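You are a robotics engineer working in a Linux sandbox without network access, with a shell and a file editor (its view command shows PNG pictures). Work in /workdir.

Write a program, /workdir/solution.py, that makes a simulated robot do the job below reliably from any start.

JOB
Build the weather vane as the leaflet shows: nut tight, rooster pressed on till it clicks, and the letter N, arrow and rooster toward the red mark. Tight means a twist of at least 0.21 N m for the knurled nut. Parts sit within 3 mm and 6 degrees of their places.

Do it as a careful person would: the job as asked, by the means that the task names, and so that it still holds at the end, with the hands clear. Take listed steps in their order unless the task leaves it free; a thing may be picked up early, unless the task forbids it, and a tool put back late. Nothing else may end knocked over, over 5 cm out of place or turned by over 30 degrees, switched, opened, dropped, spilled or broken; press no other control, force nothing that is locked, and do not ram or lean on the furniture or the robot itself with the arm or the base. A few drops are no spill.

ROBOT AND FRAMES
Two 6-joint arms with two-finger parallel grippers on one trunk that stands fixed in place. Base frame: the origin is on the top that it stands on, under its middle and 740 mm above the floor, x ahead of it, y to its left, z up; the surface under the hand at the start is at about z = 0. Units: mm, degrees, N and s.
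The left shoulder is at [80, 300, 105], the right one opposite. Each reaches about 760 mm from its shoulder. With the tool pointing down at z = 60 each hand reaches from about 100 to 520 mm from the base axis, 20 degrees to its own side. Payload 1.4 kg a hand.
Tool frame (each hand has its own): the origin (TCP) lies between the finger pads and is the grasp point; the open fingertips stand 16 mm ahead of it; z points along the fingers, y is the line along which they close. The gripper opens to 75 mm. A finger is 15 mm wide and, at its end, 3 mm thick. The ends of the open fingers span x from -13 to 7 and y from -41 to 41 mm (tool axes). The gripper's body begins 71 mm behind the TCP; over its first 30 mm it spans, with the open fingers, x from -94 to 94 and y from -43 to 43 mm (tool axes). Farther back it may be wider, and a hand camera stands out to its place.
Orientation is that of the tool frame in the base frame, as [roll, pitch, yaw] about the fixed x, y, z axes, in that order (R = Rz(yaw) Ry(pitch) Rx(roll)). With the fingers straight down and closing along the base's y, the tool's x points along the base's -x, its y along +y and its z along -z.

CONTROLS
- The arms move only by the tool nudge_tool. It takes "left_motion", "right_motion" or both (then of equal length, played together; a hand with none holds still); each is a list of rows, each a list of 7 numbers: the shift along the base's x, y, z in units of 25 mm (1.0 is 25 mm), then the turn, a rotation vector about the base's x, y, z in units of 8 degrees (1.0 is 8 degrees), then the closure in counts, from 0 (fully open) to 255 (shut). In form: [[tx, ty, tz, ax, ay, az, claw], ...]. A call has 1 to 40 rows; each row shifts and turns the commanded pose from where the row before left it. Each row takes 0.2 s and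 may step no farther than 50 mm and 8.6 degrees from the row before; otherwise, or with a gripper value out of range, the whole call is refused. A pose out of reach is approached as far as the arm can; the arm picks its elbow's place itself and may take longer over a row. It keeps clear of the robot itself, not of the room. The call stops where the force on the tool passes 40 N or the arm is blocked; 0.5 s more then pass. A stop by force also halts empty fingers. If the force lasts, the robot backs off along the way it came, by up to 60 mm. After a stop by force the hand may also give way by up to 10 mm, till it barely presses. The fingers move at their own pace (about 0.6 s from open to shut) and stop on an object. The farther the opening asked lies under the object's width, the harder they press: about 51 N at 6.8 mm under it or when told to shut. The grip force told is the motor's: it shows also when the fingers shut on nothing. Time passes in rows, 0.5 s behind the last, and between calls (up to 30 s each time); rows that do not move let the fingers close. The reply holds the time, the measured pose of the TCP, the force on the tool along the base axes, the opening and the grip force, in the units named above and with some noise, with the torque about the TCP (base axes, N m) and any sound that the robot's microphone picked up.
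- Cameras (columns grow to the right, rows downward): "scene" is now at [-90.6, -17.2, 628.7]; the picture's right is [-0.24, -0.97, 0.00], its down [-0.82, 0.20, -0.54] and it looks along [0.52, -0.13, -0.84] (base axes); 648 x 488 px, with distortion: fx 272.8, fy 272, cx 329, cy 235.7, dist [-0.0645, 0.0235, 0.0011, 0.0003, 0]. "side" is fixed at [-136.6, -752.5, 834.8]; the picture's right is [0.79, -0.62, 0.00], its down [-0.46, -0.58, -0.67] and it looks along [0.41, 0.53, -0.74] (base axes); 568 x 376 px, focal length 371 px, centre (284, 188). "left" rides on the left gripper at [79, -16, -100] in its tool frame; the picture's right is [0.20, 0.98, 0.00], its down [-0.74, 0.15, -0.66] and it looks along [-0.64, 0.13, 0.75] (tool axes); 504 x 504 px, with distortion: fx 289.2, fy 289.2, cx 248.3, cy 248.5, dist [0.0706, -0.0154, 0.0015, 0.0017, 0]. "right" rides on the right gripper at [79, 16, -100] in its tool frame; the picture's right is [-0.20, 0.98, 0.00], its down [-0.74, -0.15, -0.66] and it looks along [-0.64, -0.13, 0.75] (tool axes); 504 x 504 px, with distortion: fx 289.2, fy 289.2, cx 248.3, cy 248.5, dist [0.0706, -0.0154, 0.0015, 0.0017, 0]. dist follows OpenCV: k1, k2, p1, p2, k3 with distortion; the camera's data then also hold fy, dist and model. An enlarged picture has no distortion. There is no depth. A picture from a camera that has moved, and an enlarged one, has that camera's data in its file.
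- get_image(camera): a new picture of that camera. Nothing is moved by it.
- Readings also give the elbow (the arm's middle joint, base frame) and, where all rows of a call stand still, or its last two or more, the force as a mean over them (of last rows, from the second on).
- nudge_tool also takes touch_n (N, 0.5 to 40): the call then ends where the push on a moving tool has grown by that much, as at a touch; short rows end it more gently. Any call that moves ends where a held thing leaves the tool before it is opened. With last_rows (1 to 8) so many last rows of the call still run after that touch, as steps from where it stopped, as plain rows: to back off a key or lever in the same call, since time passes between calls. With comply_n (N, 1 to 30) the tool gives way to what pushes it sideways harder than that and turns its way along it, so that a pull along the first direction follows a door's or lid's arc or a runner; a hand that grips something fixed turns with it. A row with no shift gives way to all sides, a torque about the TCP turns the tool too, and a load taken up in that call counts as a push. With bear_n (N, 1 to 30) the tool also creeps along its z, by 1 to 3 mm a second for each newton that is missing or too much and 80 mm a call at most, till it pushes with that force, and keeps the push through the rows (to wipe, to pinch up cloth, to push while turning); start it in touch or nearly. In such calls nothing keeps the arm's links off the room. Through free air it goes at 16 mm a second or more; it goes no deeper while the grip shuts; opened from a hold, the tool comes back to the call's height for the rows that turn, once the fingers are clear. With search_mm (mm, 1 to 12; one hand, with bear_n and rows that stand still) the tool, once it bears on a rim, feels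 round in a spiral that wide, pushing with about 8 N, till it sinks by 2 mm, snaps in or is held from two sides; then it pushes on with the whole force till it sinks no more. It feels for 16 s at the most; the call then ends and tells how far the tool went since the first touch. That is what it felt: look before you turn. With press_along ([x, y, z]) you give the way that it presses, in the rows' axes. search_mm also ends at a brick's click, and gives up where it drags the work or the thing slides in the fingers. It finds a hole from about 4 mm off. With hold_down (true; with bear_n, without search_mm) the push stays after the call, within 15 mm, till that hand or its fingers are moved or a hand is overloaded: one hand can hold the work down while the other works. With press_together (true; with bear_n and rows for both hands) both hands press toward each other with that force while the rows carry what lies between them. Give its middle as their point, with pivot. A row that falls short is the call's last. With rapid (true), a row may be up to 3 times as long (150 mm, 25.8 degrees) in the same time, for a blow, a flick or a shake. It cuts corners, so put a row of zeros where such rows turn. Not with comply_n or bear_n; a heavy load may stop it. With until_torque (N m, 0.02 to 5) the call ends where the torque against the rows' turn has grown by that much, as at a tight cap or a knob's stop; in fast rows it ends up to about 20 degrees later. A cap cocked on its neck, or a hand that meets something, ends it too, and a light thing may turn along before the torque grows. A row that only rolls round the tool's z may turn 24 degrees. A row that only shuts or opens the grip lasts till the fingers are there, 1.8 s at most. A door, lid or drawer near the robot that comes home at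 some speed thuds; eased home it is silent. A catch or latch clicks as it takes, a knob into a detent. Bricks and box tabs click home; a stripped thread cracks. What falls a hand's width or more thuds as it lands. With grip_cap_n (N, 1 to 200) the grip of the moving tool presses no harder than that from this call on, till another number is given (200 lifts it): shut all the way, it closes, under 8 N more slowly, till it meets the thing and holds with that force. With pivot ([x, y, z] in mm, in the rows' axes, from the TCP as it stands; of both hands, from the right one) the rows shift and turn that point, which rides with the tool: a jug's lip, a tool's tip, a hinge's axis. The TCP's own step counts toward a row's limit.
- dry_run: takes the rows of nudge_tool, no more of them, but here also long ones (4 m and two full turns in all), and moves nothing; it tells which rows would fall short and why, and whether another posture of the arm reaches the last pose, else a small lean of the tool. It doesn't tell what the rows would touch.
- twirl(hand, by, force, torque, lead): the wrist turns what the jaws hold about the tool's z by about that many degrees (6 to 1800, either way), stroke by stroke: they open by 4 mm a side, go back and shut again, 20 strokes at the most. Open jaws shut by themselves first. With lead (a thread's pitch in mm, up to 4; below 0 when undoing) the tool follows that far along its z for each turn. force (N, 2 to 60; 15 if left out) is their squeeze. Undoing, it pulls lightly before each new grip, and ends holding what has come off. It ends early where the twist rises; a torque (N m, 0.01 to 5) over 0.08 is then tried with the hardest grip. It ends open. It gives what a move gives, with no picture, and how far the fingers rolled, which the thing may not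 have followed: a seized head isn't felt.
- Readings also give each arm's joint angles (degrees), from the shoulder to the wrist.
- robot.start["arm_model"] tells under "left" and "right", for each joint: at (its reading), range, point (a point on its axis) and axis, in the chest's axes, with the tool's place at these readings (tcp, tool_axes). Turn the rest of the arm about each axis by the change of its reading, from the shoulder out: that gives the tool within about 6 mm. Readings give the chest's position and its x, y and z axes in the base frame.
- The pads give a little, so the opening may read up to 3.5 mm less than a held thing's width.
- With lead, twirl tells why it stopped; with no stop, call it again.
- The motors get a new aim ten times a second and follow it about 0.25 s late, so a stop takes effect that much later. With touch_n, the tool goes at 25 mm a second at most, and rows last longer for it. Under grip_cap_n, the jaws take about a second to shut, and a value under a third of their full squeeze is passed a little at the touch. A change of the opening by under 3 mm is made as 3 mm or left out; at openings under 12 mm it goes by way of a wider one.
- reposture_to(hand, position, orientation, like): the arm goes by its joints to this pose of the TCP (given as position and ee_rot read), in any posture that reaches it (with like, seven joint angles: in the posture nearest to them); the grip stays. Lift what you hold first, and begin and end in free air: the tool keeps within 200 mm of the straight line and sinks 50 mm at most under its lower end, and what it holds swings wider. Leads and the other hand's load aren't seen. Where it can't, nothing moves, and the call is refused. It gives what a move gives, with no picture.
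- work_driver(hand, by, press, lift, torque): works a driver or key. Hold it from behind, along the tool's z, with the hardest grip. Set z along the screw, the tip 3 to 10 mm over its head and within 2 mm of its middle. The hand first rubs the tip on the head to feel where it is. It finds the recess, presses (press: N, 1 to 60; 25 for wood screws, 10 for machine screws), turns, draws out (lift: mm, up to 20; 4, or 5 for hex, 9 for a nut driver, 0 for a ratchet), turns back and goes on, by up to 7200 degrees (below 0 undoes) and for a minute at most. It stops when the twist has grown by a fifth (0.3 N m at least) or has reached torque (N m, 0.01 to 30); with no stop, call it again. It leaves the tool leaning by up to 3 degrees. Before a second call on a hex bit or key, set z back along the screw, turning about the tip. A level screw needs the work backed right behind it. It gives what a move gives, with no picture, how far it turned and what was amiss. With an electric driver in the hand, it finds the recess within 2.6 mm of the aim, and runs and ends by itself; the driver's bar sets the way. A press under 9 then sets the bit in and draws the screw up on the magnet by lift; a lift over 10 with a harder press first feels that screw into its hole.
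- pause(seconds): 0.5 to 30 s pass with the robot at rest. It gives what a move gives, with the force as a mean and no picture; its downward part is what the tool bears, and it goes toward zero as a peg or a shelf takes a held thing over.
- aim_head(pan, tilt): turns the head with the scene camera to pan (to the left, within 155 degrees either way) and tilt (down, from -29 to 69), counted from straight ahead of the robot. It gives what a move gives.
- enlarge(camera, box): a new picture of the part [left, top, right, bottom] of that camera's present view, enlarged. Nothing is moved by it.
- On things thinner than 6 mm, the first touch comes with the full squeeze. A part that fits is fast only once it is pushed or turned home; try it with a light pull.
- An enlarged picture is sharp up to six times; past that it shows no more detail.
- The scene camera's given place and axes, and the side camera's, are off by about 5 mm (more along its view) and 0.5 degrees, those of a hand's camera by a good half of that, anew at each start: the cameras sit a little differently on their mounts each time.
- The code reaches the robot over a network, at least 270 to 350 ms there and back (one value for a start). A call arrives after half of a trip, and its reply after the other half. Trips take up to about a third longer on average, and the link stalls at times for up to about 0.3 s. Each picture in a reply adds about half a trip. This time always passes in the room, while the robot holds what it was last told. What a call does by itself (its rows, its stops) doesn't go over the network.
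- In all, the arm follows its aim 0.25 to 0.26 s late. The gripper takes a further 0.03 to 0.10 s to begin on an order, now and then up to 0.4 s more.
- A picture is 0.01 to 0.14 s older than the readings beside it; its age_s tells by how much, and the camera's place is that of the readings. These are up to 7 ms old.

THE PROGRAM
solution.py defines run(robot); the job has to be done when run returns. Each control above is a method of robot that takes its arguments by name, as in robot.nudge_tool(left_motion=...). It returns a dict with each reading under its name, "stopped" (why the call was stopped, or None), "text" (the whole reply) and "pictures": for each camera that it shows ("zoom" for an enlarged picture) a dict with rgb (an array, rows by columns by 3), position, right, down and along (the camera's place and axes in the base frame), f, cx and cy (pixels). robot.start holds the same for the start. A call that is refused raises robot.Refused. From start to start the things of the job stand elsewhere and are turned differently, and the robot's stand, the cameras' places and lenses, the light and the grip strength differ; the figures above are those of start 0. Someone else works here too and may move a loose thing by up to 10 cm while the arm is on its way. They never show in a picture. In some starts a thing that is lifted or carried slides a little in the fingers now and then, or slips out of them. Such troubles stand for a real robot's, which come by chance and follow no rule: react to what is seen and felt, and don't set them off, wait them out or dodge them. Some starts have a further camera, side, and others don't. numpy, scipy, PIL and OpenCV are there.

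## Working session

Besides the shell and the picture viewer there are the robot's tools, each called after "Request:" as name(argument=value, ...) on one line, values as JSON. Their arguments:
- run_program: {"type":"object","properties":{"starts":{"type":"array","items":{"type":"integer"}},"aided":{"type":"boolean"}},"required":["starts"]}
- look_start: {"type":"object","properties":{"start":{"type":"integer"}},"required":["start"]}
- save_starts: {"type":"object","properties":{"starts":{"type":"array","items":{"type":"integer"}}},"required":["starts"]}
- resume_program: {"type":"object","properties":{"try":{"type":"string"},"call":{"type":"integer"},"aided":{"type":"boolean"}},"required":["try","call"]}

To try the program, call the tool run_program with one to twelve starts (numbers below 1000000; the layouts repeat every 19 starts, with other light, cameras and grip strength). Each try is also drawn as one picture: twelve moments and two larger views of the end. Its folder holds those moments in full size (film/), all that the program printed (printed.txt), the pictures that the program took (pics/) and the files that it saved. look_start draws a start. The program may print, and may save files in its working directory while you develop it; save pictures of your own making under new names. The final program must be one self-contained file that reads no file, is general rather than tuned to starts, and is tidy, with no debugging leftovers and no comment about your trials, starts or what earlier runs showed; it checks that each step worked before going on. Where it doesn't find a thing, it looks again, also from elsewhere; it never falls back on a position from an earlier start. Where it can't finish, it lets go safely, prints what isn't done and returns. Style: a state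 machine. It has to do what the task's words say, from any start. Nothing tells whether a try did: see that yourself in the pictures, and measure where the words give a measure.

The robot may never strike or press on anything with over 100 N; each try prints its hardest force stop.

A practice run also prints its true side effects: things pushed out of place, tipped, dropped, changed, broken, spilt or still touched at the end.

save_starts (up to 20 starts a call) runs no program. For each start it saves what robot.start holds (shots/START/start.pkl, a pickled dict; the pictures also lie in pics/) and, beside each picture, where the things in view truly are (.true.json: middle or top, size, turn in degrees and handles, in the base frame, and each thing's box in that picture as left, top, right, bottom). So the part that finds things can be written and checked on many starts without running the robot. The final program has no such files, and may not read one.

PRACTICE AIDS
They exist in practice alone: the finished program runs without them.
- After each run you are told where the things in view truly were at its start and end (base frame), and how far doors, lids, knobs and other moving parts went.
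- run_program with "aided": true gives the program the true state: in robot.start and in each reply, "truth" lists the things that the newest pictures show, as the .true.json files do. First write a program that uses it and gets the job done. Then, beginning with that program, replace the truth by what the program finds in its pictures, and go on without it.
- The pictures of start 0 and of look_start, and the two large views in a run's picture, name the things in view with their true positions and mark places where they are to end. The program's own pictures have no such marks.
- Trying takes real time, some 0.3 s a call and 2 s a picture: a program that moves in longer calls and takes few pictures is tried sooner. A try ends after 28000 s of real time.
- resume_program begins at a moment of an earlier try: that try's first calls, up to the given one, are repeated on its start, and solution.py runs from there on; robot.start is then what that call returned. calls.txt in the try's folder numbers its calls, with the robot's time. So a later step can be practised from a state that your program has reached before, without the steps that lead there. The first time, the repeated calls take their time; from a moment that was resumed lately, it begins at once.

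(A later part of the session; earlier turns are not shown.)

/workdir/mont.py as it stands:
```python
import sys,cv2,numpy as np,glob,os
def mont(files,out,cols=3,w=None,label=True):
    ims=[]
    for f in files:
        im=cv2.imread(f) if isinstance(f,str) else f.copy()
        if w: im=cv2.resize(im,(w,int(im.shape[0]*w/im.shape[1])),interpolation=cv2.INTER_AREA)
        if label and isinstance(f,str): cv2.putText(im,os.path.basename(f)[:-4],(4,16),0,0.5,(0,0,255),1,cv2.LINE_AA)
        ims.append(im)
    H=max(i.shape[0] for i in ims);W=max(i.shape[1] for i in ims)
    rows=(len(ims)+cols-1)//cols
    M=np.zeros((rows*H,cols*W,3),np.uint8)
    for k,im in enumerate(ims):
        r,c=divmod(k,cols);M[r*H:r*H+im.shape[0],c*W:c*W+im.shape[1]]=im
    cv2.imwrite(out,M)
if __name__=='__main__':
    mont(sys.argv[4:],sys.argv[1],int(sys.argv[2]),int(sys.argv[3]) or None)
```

```bash
cd /workdir && grep -n "^==\|^!!\|PLAN\|HUNT sure True" runs/052_start164/log.txt | cut -c1-170 | sed -n '1,16p'; echo ...; n=$(grep -n "== choose rooster" runs/052_start164/log.txt | head -1 | cut -d: -f1); tail -n +$n runs/052_start164/log.txt | grep -v "^ @\|HUNT" | cut -c1-210 | head -110
```

```text
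1:== wake mast call 0 t0 real0
4:== survey mast call 2 t6 real7
47:!! TROUBLE survey mast call 57 Trouble("the right hand's camera did not find the base")
48:== recover mast call 57 t85 real155
51:== survey mast call 59 t88 real159
76:== choose mast call 95 t156 real260
77:== pick mast call 95 t156 real260
78:PLAN mast left tilt 64 w 12 cost 0.5 turn 90 skew 0 -> base final [392. 51. 56.]
98:== carry mast call 103 t176 real300
102:PLAN mast left tilt 64 w 12 cost 0.2 turn 90 skew None -> base final [391. 51. 56.]
111:== insert mast call 110 t195 real346
141:== release mast call 123 t208 real382
145:== check mast call 126 t214 real389
151:== choose mast call 127 t214 real391
152:== review mast call 127 t214 real391
153:== choose sleeve call 127 t214 real391
...
== choose rooster call 679 t1420 real2981
== offer_arrow rooster call 679 t1420 real2981
HEADING arrow -16.0 call 679
HEADING arrow -16.0 call 679
#680 t1432.3 l n3 d[-9. 2.7 10.4 -0. 0. -0. ] c138 -> p[360.5, 58.9, 293.2] F[0.3, 0.2, -1.7] M[-0.02, -0.02, -0.03] gap34.3/0 
#681 t1436.0 l n14 d[-112.7 396.8 -0.2 1.8 0.7 55.6] c0 -> p[247.6, 457.1, 293.9] F[0.5, 0.4, 1.8] M[0.02, -0.02, 0.05] gap74.9/0 
#682 t1437.8 r n3 d[ -3.7 -11.6 6.5 0.2 0.1 0. ] c0 -> p[355.0, -104.8, 262.6] F[-0.8, 1.1, -1.2] M[0.02, -0.03, -0.04] gap74.9/0 
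#683 t1441.2 r n13 d[ 53.7 40.4 -38.7 8.6 1.5 18.7] c255 -> p[408.1, -65.8, 224.0] F[-1.2, 0.1, -1.4] M[-0.05, -0.01, -0.03] gap0.0/42 
#685 t1444.2 r n3 d[-11. -1. -3.7 -0.7 -0.4 -6.5] c255 -> p[397.3, -65.5, 221.0] F[3.4, -1.1, 1.9] M[0.02, 0.0, -0.01] gap0.0/42 
#686 t1445.3 r n1 d[ 1.4 0.8 -0.5 -0.4 0.3 -0.3] c255 -> p[398.4, -65.0, 221.4] F[-2.7, 0.7, -2.3] M[0.03, -0.06, 0.01] gap0.0/42 
#687 t1452.3 r n31 d[-98.9 107.8 9.9 -10.7 -11.7 -92.4] c255 -> p[299.8, 41.9, 230.6] F[2.0, -2.0, -2.2] M[0.01, 0.01, -0.01] gap0.0/42 
#688 t1454.2 r n5 d[ -0.1 -19.2 -6.4 0.3 1.4 9.7] c255 -> p[299.3, 23.0, 223.8] F[0.1, 2.6, 1.1] M[-0.04, 0.0, -0.07] gap0.0/42 
HEADING arrow -100.0 call 689
#690 t1457.8 r n5 d[-37.3 -3.6 17.8 -0.1 -0.8 0.1] c255 -> p[262.6, 19.7, 242.4] F[1.5, -3.0, -1.2] M[0.01, 0.01, 0.04] gap0.0/42 
#691 t1461.4 r n14 d[ 39.3 -6. -19.3 -3.9 36.6 57.7] c255 -> p[301.1, 13.6, 222.2] F[-1.6, -0.7, -1.1] M[-0.03, 0.03, -0.02] gap0.0/42 
#693 t1464.3 r n3 d[-2.3 7.4 0.1 -0.6 -0.6 -5.2] c255 -> p[299.5, 21.0, 223.4] F[2.7, 2.2, 2.6] M[-0.04, 0.04, 0.07] gap0.0/42 
#694 t1465.4 r n1 d[ 0.9 1.2 -1. -0.2 0.1 -0.5] c255 -> p[300.5, 22.1, 221.7] F[2.3, 2.6, 2.2] M[-0.04, 0.02, 0.02] gap0.0/42 
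#695 t1468.3 r n10 d[ 9.6 46.5 2.7 -2.1 -3.3 -26.9] c255 -> p[310.0, 69.5, 224.9] F[-1.2, -2.7, -2.1] M[0.02, 0.01, 0.0] gap0.0/42 
#696 t1470.2 r n5 d[ -6.2 -17. -1.6 0.7 1.2 9.9] c255 -> p[303.5, 52.2, 221.9] F[0.3, 2.1, 1.2] M[0.0, 0.02, -0.04] gap0.0/42 
HEADING arrow -122.0 call 697
== pick rooster call 697 t1470 real3077
#698 t1473.7 r n4 d[-13.6 -14. 19.9 -0. -0.1 0. ] c255 -> p[289.5, 38.9, 241.6] F[0.2, 0.6, -0.9] M[0.03, -0.06, 0.03] gap0.0/42 
#699 t1478.0 r n17 d[ -42.2 -484.9 32.3 0.2 2.4 -85.4] c0 -> p[247.9, -447.6, 275.4] F[0.3, -2.0, 2.1] M[0.06, 0.02, 0.05] gap74.9/0 
PLAN rooster left tilt 44 w 8 cost 3.4 turn 0 skew -8 -> arrow final [394. 53. 251.]
#700 t1482.8 l n16 d[ 96. -102.3 -181.9 1.6 5.5 60.5] c105 -> p[342.9, 353.1, 111.8] F[0.7, 0.7, 0.8] M[0.01, -0.06, 0.01] gap43.9/0 
#702 t1485.7 l n5 d[ -7.2 24.8 -24.5 0.7 0.5 0.2] c105 -> p[336.3, 378.1, 86.3] F[2.1, -1.1, 0.5] M[-0.01, -0.01, 0.04] gap43.9/0 
#704 t1488.1 l n4 d[ -3.6 16.4 -15.7 0. -0.2 -0.2] c105 -> p[332.6, 394.4, 71.6] F[1.8, -1.2, 0.0] M[-0.02, -0.02, 0.0] gap43.9/0 
#705 t1489.5 l n1 d[0. 0. 0. 0. 0. 0.] c255 {'grip_cap_n': 200} -> p[332.3, 395.1, 71.4] F[-0.19, -0.59, -0.03] M[0.05, -0.03, 0.02] gap7.3/59 
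#706 t1492.0 l n8 d[-1.2 1.1 29.4 0.4 0.2 0.1] c255 -> p[331.1, 395.0, 98.4] F[1.3, -0.8, -1.9] M[-0.02, -0.03, 0.01] gap7.0/59 
== carry rooster call 706 t1492 real3107
LOAD True [-0.01 -0.95 0. -0.11 0. 0.09]
PLAN rooster left tilt 44 w 8 cost 0.2 turn 0 skew None -> arrow final [394. 53. 251.]
#708 t1495.4 l n4 d[ 3.1 -12.9 32.4 -0.1 -0.1 -0. ] c255 -> p[334.7, 383.3, 133.0] F[-1.9, 0.9, -1.7] M[0.02, 0.0, -0.01] gap7.0/59 
#709 t1502.7 l n32 d[ 58.5 -332.8 191.5 -10.8 -12.2 -132.2] c255 -> p[394.6, 49.4, 330.7] F[-1.0, -0.1, 8.1] M[0.16, 0.17, 0.01] gap7.0/59 
#711 t1508.8 r n16 d[ 80.6 370.1 23.4 6.8 -12.2 99.7] c0 -> p[327.9, -77.0, 298.1] F[-1.7, -0.9, -2.5] M[0.01, 0.02, -0.05] gap74.9/0 
== insert rooster call 711 t1509 real3161
OFF rooster [ 6.72 -0.05 11.82 0.44 -1.13 0.41] grip [14.92 0.17 12.36 0.23 4.37 0.29]
#718 t1518.9 l n2 d[ 3.7 -2.9 7.2 -0.3 -1.2 -0.4] c255 -> p[396.4, 48.5, 330.9] F[-1.6, 1.1, -3.1] M[-0.02, -0.01, 0.02] gap7.0/58 
#719 t1520.2 l n2 d[ 2.9 -2.4 7.1 -1.1 -1.7 0.1] c255 -> p[397.9, 45.5, 335.7] F[-1.7, 2.2, -3.9] M[-0.03, -0.02, -0.03] gap7.0/59 
!! TROUBLE insert rooster call 719 Trouble('something is in the way of the left hand')
== recover rooster call 719 t1520 real3218
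#720 t1521.3 r n1 d[-0.6 0.1 -0.4 -0.1 -0. 0.2] c0 -> p[328.1, -77.1, 297.3] F[1.5, 0.6, 2.3] M[-0.01, 0.03, -0.02] gap74.9/0 
#721 t1522.7 l n3 d[-4.3 1.8 -9.2 1.4 2.1 -0.2] c255 -> p[395.3, 46.5, 329.0] F[1.3, 0.2, 1.1] M[0.0, 0.03, -0.02] gap7.0/58 
#722 t1524.4 l n4 d[ 0.2 0.2 14.1 -0. -0. -0. ] c255 -> p[394.3, 48.5, 342.9] F[-1.6, 2.0, -4.9] M[-0.05, -0.03, 0.03] gap7.0/59 
== carry rooster call 722 t1524 real3229
LOAD True [ 5.44 -1.16 -19.38 -0.07 -4.39 -0.23]
PLAN rooster left tilt 49 w 8 cost 0.3 turn 0 skew None -> arrow final [398. 50. 251.]
#724 t1529.2 r n16 d[ -81.2 -369.4 -23.6 -6.7 12.3 -99.4] c0 -> p[246.9, -446.1, 274.1] F[0.5, 0.5, 0.1] M[0.01, -0.02, -0.02] gap74.9/0 
#725 t1531.1 l n4 d[-26.9 17.8 13.7 -0. 0. -0. ] c255 -> p[367.1, 65.7, 356.2] F[2.0, -2.0, 3.6] M[0.03, 0.03, -0.03] gap7.0/59 
#726 t1533.3 l n7 d[ 33.1 -20.1 -12.9 -1.7 -2.1 0.2] c255 -> p[400.1, 46.3, 342.3] F[1.8, -1.7, 2.4] M[0.0, 0.05, -0.04] gap7.0/59 
#728 t1538.5 r n16 d[ 85.5 366. 24.4 6.9 -12.1 98.6] c0 -> p[330.7, -80.7, 298.8] F[0.2, -0.3, 0.8] M[0.0, -0.02, 0.0] gap74.9/0 
== insert rooster call 728 t1538 real3254
OFF rooster [ 0.25 0.95 23.24 0.22 -0.95 0.14] grip [ 0.18 0.04 -0.12 -0.02 0.17 -0.17]
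#731 t1542.0 l n2 d[-1.4 1.6 -7.1 -0.3 -0.9 -0.1] c255 -> p[398.5, 47.3, 334.6] F[1.6, -2.4, 2.0] M[0.05, 0.06, 0.02] gap7.0/59 
OFF rooster [ 1.44 0.11 15.14 0.02 -0.2 -0.19] grip [ 0.28 -0.04 -0.2 0.01 0.19 -0.1 ]
#734 t1546.2 l n6 d[ 0.4 -1.1 -17.5 -0.2 0. 0. ] c255 {'touch_n': 15} -> p[403.1, 43.5, 329.6] F[-1.1, 0.9, 8.7] M[0.12, 0.19, 0.04] gap7.0/58 
OFF rooster [-4.62 -0.17 11.55 0.09 4.31 -0.1 ] grip [-0.24 -0.14 -0.41 0.07 1.34 0.09]
#737 t1550.5 l n4 d[ 4.3 -3.5 12.2 -1.8 -2.4 -0.2] c255 -> p[404.5, 42.6, 331.0] F[-2.4, 3.1, -4.2] M[0.03, -0.01, 0.0] gap7.0/59 
#738 t1552.0 l n3 d[ 0.1 0.1 6.5 0. 0. -0. ] c255 -> p[403.3, 42.8, 336.6] F[-1.7, 0.9, -2.8] M[-0.04, -0.02, 0.03] gap7.0/59 
OFF rooster [-6.11 0.85 17.89 0.07 3.54 -0.43] grip [-0.18 -0.16 -0.27 0.09 1.41 0.13]
#741 t1555.5 l n3 d[-2.2 2.4 1.4 2. 2.9 0.3] c255 -> p[401.4, 45.3, 337.9] F[-4.6, 2.0, -5.2] M[-0.04, -0.02, -0.02] gap7.0/59 
OFF rooster [ 0.45 0.73 18.78 0.02 -0.38 -0.37] grip [-0.18 -0.13 -0.23 0.08 1.4 0.09]
#744 t1559.0 l n1 d[-0.5 1.2 -2.7 -0.2 -0.3 0.4] c255 -> p[400.4, 46.0, 333.8] F[2.3, -1.5, 1.6] M[0.0, 0.08, -0.01] gap7.0/59 
#745 t1560.1 l n1 d[ 0.9 0.1 1.6 -0.3 -0.5 0. ] c255 -> p[401.0, 45.8, 336.2] F[-0.1, 1.1, -2.7] M[-0.01, -0.01, 0.02] gap7.0/59 
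OFF rooster [-0.54 -0.71 16.83 -0.12 0.07 0.33] grip [-0.18 -0.1 -0.16 0.07 1.41 0.06]
#748 t1563.3 l n1 d[-1.5 0.3 -0.8 -0.1 0.1 -0.3] c255 -> p[399.7, 46.8, 335.5] F[2.6, -2.2, 2.4] M[0.05, 0.02, 0.03] gap7.0/59 
OFF rooster [ 1.43 -0.28 15.99 -0.03 -0.2 0.06] grip [-0.19 -0.09 -0.13 0.07 1.4 0.04]
#751 t1567.5 l n6 d[ 0.1 0.1 -18. -0. -0.1 -0.1] c255 {'touch_n': 15} -> p[403.5, 44.5, 329.7] F[-2.0, 1.7, 10.0] M[0.18, 0.22, -0.01] gap7.0/60 
OFF rooster [-4.91 -0.15 11.45 0.29 5.05 0.57] grip [-0.24 -0.08 -0.07 0.07 1.47 0.04]
#754 t1571.5 l n4 d[ 4.3 -2.4 12.1 -1.8 -2.3 0. ] c255 -> p[404.9, 44.0, 331.0] F[-2.1, 1.5, -0.8] M[0.01, 0.0, -0.01] gap7.0/59 
#755 t1573.0 l n3 d[ 0.1 0.1 6.6 0. 0. -0. ] c255 -> p[404.4, 44.2, 336.7] F[-1.3, 0.1, -3.1] M[0.0, 0.01, -0.02] gap7.0/59 
OFF rooster [-4.98 0.23 18.27 0.34 5.12 -0.08] grip [-0.19 -0.1 -0.24 0.07 1.55 0.02]
#762 t1582.9 l n3 d[-1.4 0.9 1.2 3.2 4.1 -0.1] c255 -> p[402.9, 45.1, 338.5] F[-0.4, 0.5, -1.7] M[-0.02, -0.01, 0.0] gap7.0/59 
OFF rooster [ 2.91 -0.52 19.19 -0.12 -0.38 0.05] grip [-0.18 -0.1 -0.27 0.06 1.55 0.01]
#765 t1586.6 l n1 d[-0.4 -0.2 -3.2 -0.3 -0.2 -0. ] c255 -> p[402.9, 45.1, 334.0] F[1.5, -1.7, 2.5] M[0.02, 0.06, -0.03] gap7.0/59 
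#766 t1587.6 l n1 d[ 0.1 -0.3 1.3 -0.4 -0.4 -0.1] c255 -> p[403.3, 44.9, 335.7] F[-1.0, 1.5, -3.1] M[0.01, -0.04, 0.0] gap7.0/59 
OFF rooster [ 1.68 -0.31 16.8 0.06 -0.11 0.13] grip [-0.18 -0.09 -0.32 0.06 1.58 -0.02]
#773 t1597.7 l n6 d[ 0.6 -0.7 -18.2 0. -0.2 -0.1] c255 {'touch_n': 15} -> p[407.9, 40.8, 329.4] F[-0.6, -0.2, 8.5] M[0.17, 0.2, -0.01] gap7.0/59 
OFF rooster [-6.7 -0.65 12.19 0.29 2.66 1.06] grip [-0.37 -0.16 -0.89 -0.07 2.67 -0.01]
#776 t1601.9 l n4 d[ 5.2 -3.7 12.7 -1.8 -2.3 0.1] c255 -> p[409.5, 40.0, 330.3] F[-2.1, 1.0, -4.8] M[-0.02, -0.02, 0.02] gap7.0/59 
#777 t1603.3 l n3 d[ 0.1 0.1 7. 0. 0. -0. ] c255 -> p[408.5, 40.4, 338.0] F[-0.9, 1.2, -2.2] M[-0.01, 0.0, 0.04] gap7.0/59 
OFF rooster [-7.7 0.56 19.67 0.32 2.6 0.09] grip [-0.39 -0.14 -0.61 0.01 2.85 0.02]
#784 t1612.3 l n2 d[-3.4 2.6 -0.3 1.7 2. -0.2] c255 -> p[405.1, 43.2, 337.6] F[-2.4, 1.3, -4.0] M[0.02, -0.01, -0.01] gap7.0/59 
OFF rooster [-0.78 0.24 18.99 0.27 -0.35 0.29] grip [-0.43 -0.09 -0.52 0.02 2.92 -0.04]
#791 t1621.6 l n1 d[-0.8 0.4 -3. 0. -0.4 -0.3] c255 -> p[404.3, 43.6, 333.0] F[-1.3, 1.1, -3.6] M[0.02, -0.03, -0.01] gap7.0/59 
#792 t1622.7 l n1 d[ 0.7 -0.3 2. -0.6 -0.8 0.1] c255 -> p[405.0, 43.8, 335.3] F[2.8, -2.6, 3.2] M[0.04, 0.06, 0.04] gap7.0/59 
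OFF rooster [-1.59 -0.2 15.74 0.1 -0.14 0.01] grip [-0.47 -0.06 -0.44 0.02 2.96 -0.08]
#799 t1632.0 l n6 d[ -2. 1.5 -17.7 -0.1 -0.3 -0.1] c255 {'touch_n': 15} -> p[407.4, 41.5, 329.6] F[-1.5, 0.3, 7.5] M[0.16, 0.19, 0.01] gap7.0/59 
OFF rooster [-9.01 -0.77 11.99 0.01 4. 0.56] grip [-0.53 -0.05 -0.31 0.02 3.02 -0.07]
#802 t1635.9 l n4 d[ 5.1 -3.8 12.4 -2. -2.7 -0. ] c255 -> p[408.1, 41.0, 331.2] F[-2.1, 0.7, -3.5] M[0.02, -0.03, -0.01] gap7.0/59 
#803 t1637.4 l n3 d[ 0.1 0.1 6.3 0. 0. -0. ] c255 -> p[408.3, 40.9, 337.0] F[-2.0, 1.3, -2.9] M[-0.03, -0.05, 0.03] gap7.0/59 
OFF rooster [-10. -0.24 18.93 -0.04 4.28 -0.12] grip [-0.48 -0.06 -0.43 0.01 2.99 -0.08]
#806 t1641.1 l n3 d[-6. 2. 0.8 2.4 3.6 -0. ] c255 -> p[402.5, 43.5, 337.4] F[3.5, -2.5, 2.7] M[0.06, 0.04, 0.01] gap7.0/59 
#807 t1642.1 l n1 d[ 0.3 -0.8 0.6 -0. 0.3 0.2] c255 -> p[402.7, 42.5, 339.3] F[-2.9, 3.0, -5.5] M[-0.02, -0.07, -0.02] gap7.0/60 
#808 t1643.2 l n1 d[ 0.1 0.2 -1.3 0.1 -0. 0. ] c255 -> p[402.2, 42.5, 336.4] F[1.9, -1.4, 1.2] M[-0.01, 0.02, -0.02] gap7.0/59 
OFF rooster [ 0.81 1.31 17.13 0.12 -0.63 0.15] grip [-0.49 -0.05 -0.42 0.01 3.01 -0.1 ]
#815 t1652.4 l n7 d[ -0.7 0.9 -20.7 -0.1 -0.2 -0.2] c255 {'touch_n': 15} -> p[406.2, 40.5, 329.4] F[-1.2, 0.5, 8.9] M[0.16, 0.26, 0.03] gap7.0/59 
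OFF rooster [-7.56 1.62 11.29 0.55 2. 0.85] grip [-0.95 0.03 0.18 -0.05 3.94 -0.16]
#818 t1656.1 l n4 d[ 4.6 -3.4 12.1 -1.9 -2.1 0.4] c255 -> p[407.4, 38.5, 330.7] F[1.6, -1.8, 4.4] M[0.1, 0.11, 0.0] gap7.0/59 
#819 t1657.5 l n3 d[ 0.1 0.1 7. 0. 0. -0. ] c255 -> p[406.5, 39.8, 335.2] F[-3.6, 1.9, -5.2] M[0.02, 0.02, 0.01] gap7.0/59 
OFF rooster [-7.34 2.23 17.19 0.52 1.27 0.65] grip [-0.91 -0. 0.1 -0.02 4.03 -0.11]
#822 t1660.8 l n2 d[-3.8 6.5 2.2 1.1 0.8 -0.7] c255 -> p[402.8, 46.8, 338.1] F[-2.6, 1.5, -5.0] M[-0.03, -0.03, 0.01] gap7.0/59 
#823 t1661.8 l n1 d[ 0.7 -0.8 -0. -0.1 -0. -0.3] c255 -> p[403.5, 46.2, 336.3] F[1.5, -2.1, 1.0] M[-0.01, 0.0, 0.02] gap7.0/59 
#824 t1662.9 l n1 d[-0. -0.2 1.8 -0. -0.2 0.2] c255 -> p[404.1, 45.7, 339.7] F[-2.8, 1.8, -5.6] M[-0.03, -0.02, 0.07] gap7.0/59 
OFF rooster [-0.51 -1.01 21.21 0.09 -0. -0.07] grip [-0.91 0.01 0.06 -0.02 4.09 -0.13]
#827 t1666.4 l n2 d[-1.4 1.3 -5.2 0.1 -0. 0.1] c255 -> p[401.7, 46.7, 333.7] F[3.3, -2.0, 3.2] M[0.06, 0.07, -0.06] gap7.0/59 
#828 t1667.4 l n1 d[ 1.8 0.1 1.4 -0.2 -0.2 0.1] c255 -> p[404.5, 47.1, 336.4] F[1.1, -1.0, 1.6] M[0.06, 0.0, 0.01] gap7.0/59 
#829 t1668.5 l n1 d[-1. -0.3 -1.3 0.1 0.1 -0.2] c255 -> p[402.7, 47.4, 333.0] F[2.7, -1.0, 1.0] M[-0.01, 0.03, -0.05] gap7.0/60 
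OFF rooster [ 1.31 -2.45 13.97 -0.12 -0.37 0.13] grip [-0.91 0.01 0.04 -0.02 4.12 -0.14]
#832 t1672.9 l n6 d[ -1.6 -1.6 -18. -0.1 -0.1 -0.1] c255 {'touch_n': 15} -> p[407.0, 41.7, 328.9] F[-1.6, 0.2, 7.7] M[0.21, 0.27, -0.03] gap7.0/59 
```

```bash
cd /workdir && awk '/^#709 /,/^#737 /' runs/052_start164/log.txt | grep "@" | cut -c1-130; ls runs/052_start164/ov | awk -F. '$1>=710 && $1<=750' | tr '\n' ' '
```

```text
 @710 arrow found 0.72 n399 off[-0.6 0.1 3.7 1.2 -0.7 0.5] sd[1.6 1.4 1.7 0.4 0.4 0.6] cpu0.2
 @710 arrow found 0.72 n399 off[-0.5 0. 3.8 1.2 -0.7 0.5] sd[ 1.6 1.4 1.7 1.9 11.8 1. ] cpu0.2
 @710 rooster found 0.24 n289 off[-0.2 0.4 -1.9 0.6 -2.7 1.2] sd[0.9 0.8 1.3 1.5 0.8 0.7] cpu0.2
 @710 rooster found 0.50 n196 off[ -3.8 -10.1 -1. 4. 3.8 -0.3] sd[1.1 2.6 2.8 4.2 1.8 1.7] cpu0.3
 @712 arrow found 0.66 n224 off[-3. -1.1 -0. 0.5 -0.5 0.6] sd[1.5 1.5 1.8 0.4 0.4 0.3] cpu0.1
 @712 arrow found 0.67 n222 off[-3.1 -1.1 0. 0.4 -0.9 0.5] sd[ 1.5 1.5 1.8 2. 11.8 1.1] cpu0.3
 @712 rooster found 0.17 n394 off[ 0.5 -2.6 0.7 0.9 -1.3 6.8] sd[1.4 1. 1.7 0.8 0.8 1.5] cpu0.1
 @712 rooster found 0.16 n349 off[-4.4 -2.4 1.9 -0.7 -3.2 8.2] sd[2.9 2.7 1.8 1.7 1.8 4.2] cpu0.2
 @713 arrow found 0.79 n398 off[-0. -0.5 0.6 0.3 0. 0.1] sd[0.4 0.8 1. 0.3 0.2 0.3] cpu0.0
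 @713 arrow found 0.78 n398 off[-0. -0.5 0.6 0.3 0. 0.1] sd[ 0.4 0.8 1. 1.9 11.8 0.7] cpu0.1
 @713 rooster found 0.27 n287 off[ 0.1 0.5 -1.9 0.4 -2.7 1.4] sd[0.9 0.8 1.3 1.5 0.8 0.7] cpu0.1
 @713 rooster found 0.47 n299 off[ -3.1 -12.7 -2.7 6.5 4.8 -0.3] sd[1.1 2.6 2.8 4.2 1.8 1.7] cpu0.1
 @715 arrow found 0.69 n546 off[ 0.1 -0.1 0.2 0.1 -0.1 0.1] sd[0.2 0.7 1.4 0.3 0.4 0.2] cpu0.1
 @715 arrow found 0.68 n542 off[ 0.1 -0.1 0.1 0.1 -0.3 0. ] sd[ 0.2 0.7 1.4 1.9 11.8 1.2] cpu0.3
 @715 rooster found 0.08 n609 off[ 1.2 0.4 1.8 1.2 0.3 -0.1] sd[1.3 1. 1.6 0.8 0.8 1.5] cpu0.1
 @715 rooster found 0.71 n567 off[ 2.3 -18.7 -2.3 -0.4 -2.6 4.3] sd[ 7.6 7.5 2.4 4.6 4.8 12. ] cpu0.3
 @716 arrow found 0.80 n372 off[ 0.1 -0.2 0.5 0.1 -0. 0.1] sd[0.2 0.7 0.9 0.2 0.2 0.2] cpu0.1
 @716 arrow found 0.80 n372 off[ 0.1 -0.2 0.5 0.1 -0. 0.1] sd[ 0.2 0.7 0.9 1.9 11.8 0.6] cpu0.1
 @716 rooster found 0.78 n299 off[ 0.3 -1.3 0.7 -0.4 1.7 -0.4] sd[1.2 0.6 0.8 0.4 0.9 0.8] cpu0.2
 @716 rooster found 0.78 n303 off[ 0.3 -1.5 0.7 -0. 2. -0.6] sd[ 2.4 7.4 7.5 11.8 4.9 4.8] cpu0.7
 @717 arrow found 0.85 n613 off[ 1.2 -1.6 3.6 -0.2 -0.4 0.2] sd[0.6 0.5 2.8 0.2 0.3 0.3] cpu0.1
 @717 arrow found 0.85 n614 off[ 1.2 -1.6 3.3 -0.2 -0.4 0.2] sd[0.6 0.5 2.8 0.3 8.6 8.4] cpu0.4
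 @717 rooster found 0.80 n335 off[-0.2 0.3 -0.5 0.2 -0.2 -0.2] sd[0.3 0.3 2.6 0.3 0.3 0.3] cpu0.1
 @723 rooster found 0.84 n301 off[-0. -0.1 -0.1 0. 0.1 -0.1] sd[0.2 0.4 0.7 0.2 0.2 0.2] cpu0.1
 @727 arrow found 0.64 n350 off[ 1.5 -0.2 0.1 -0.4 0.2 -0.1] sd[0.9 1. 1.1 0.3 0.3 0.3] cpu0.1
 @727 arrow found 0.63 n350 off[ 1.4 0.1 0.3 -0.3 0.2 -0.1] sd[ 0.9 1. 1.1 1.9 11.9 0.4] cpu0.1
 @727 rooster found 0.87 n336 off[-0. 0. -0.3 0. 0.1 -0.1] sd[0.2 0.4 0.7 0.2 0.2 0.2] cpu0.1
 @729 arrow found 0.44 n272 off[-0.4 -0.8 1. -0.1 0.9 -1.3] sd[0.3 0.6 1.2 0.3 0.3 0.2] cpu0.0
 @729 arrow found 0.44 n296 off[-0.3 -0.9 1.1 0.9 5.8 0.5] sd[ 0.3 0.6 1.2 1.8 11.8 1.2] cpu0.2
 @729 rooster found 0.74 n368 off[ 1. -1.8 1. -0.2 -0.2 0.2] sd[0.7 0.6 1.3 0.3 0.3 0.2] cpu0.0
 @729 rooster found 0.76 n353 off[ 1.1 -1.9 1.4 -1.3 -0.8 0.3] sd[2.6 2.6 1.4 1.6 1.6 4. ] cpu0.1
 @730 arrow found 0.68 n343 off[ 0.1 -0.3 0.1 -0.3 -0.1 -0.2] sd[0.3 0.7 0.8 0.2 0.2 0.2] cpu0.1
 @730 arrow found 0.70 n341 off[ 0.2 -0.7 0.3 -0.5 -0.2 -0.2] sd[ 0.3 0.7 0.8 1.9 11.8 0.5] cpu0.1
 @730 rooster found 0.86 n332 off[-0.6 1.4 0.5 0.2 0.7 -1.1] sd[0.5 0.6 0.8 0.3 0.9 0.7] cpu0.1
 @730 rooster found 0.88 n331 off[-0.6 1.4 1. 0. 0.9 -1.3] sd[0.9 2.5 2.6 3.9 1.8 1.7] cpu0.2
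 @732 arrow found 0.45 n298 off[-0.4 -0.4 0. 0.1 0.9 -1.4] sd[0.3 0.6 1.2 0.3 0.3 0.2] cpu0.0
 @732 arrow found 0.45 n321 off[-0.2 -0.5 0.2 1. 5.6 0.5] sd[ 0.3 0.6 1.2 1.8 11.8 1.1] cpu0.2
 @732 rooster found 0.79 n357 off[ 0.8 -1.8 1.4 -0.3 -0.2 0.1] sd[1. 0.8 1.3 0.4 0.4 0.4] cpu0.1
 @732 rooster found 0.82 n347 off[ 0.9 -1.8 1.8 -1.1 -0.4 0.1] sd[2.7 2.6 1.4 1.6 1.6 4. ] cpu0.1
 @733 arrow found 0.64 n364 off[-0.4 -1. 0.3 -0.1 -0.1 -0.1] sd[0.5 0.6 0.8 0.2 0.2 0.2] cpu0.1
 @733 arrow found 0.65 n361 off[-0.1 -1.4 -0.6 -0.4 -0.3 -0.1] sd[ 0.5 0.6 0.8 1.9 11.9 0.3] cpu0.1
 @733 rooster found 0.86 n334 off[-0.1 0.1 0.2 -0. 0.1 -0.1] sd[0.2 0.4 0.7 0.2 0.3 0.2] cpu0.0
 @735 arrow found 0.77 n302 off[-0. 0.4 0.3 1.3 -0.3 2.2] sd[1.6 0.7 2. 1.1 2.2 1. ] cpu0.2
 @735 arrow found 0.77 n302 off[-0. 0.4 0.3 1.3 -0.3 2.2] sd[ 1.6 0.7 2. 2.1 12. 1.5] cpu0.3
 @735 rooster found 0.78 n324 off[ 1.5 1.7 1. -0.1 -0.2 1. ] sd[0.6 0.6 1.3 0.3 0.3 0.2] cpu0.0
 @735 rooster found 0.81 n309 off[ 1.5 1.7 1.3 -0.4 -0.5 1.1] sd[2.6 2.6 1.4 1.6 1.6 4. ] cpu0.2
 @736 arrow found 0.80 n362 off[-1.8 -0.7 -0.3 0.3 -0.6 1.1] sd[1. 0.8 0.9 0.3 0.6 0.5] cpu0.2
 @736 arrow found 0.79 n362 off[-1.8 -0.7 -0.3 0.4 -0.5 1.1] sd[ 1. 0.8 0.9 1.9 11.9 0.7] cpu0.1
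 @736 rooster found 0.88 n336 off[ 0.1 -1.1 0. -0.2 0.5 -0.4] sd[0.5 0.5 0.8 0.3 0.9 0.7] cpu0.1
0710.jpg 0712.jpg 0713.jpg 0715.jpg 0716.jpg 0717.jpg 0723.jpg 0727.jpg 0729.jpg 0730.jpg 0732.jpg 0733.jpg 0735.jpg 0736.jpg 0739.jpg 0740.jpg 0742.jpg 0743.jpg 0746.jpg 0747.jpg 0749.jpg 0750.jpg 
```

```bash
cd /workdir && d=runs/052_start164/ov; python3 mont.py v/a.png 3 504 $d/0729.jpg $d/0732.jpg $d/0735.jpg $d/0733.jpg $d/0736.jpg $d/0749.jpg
```

```text
(no output)
```

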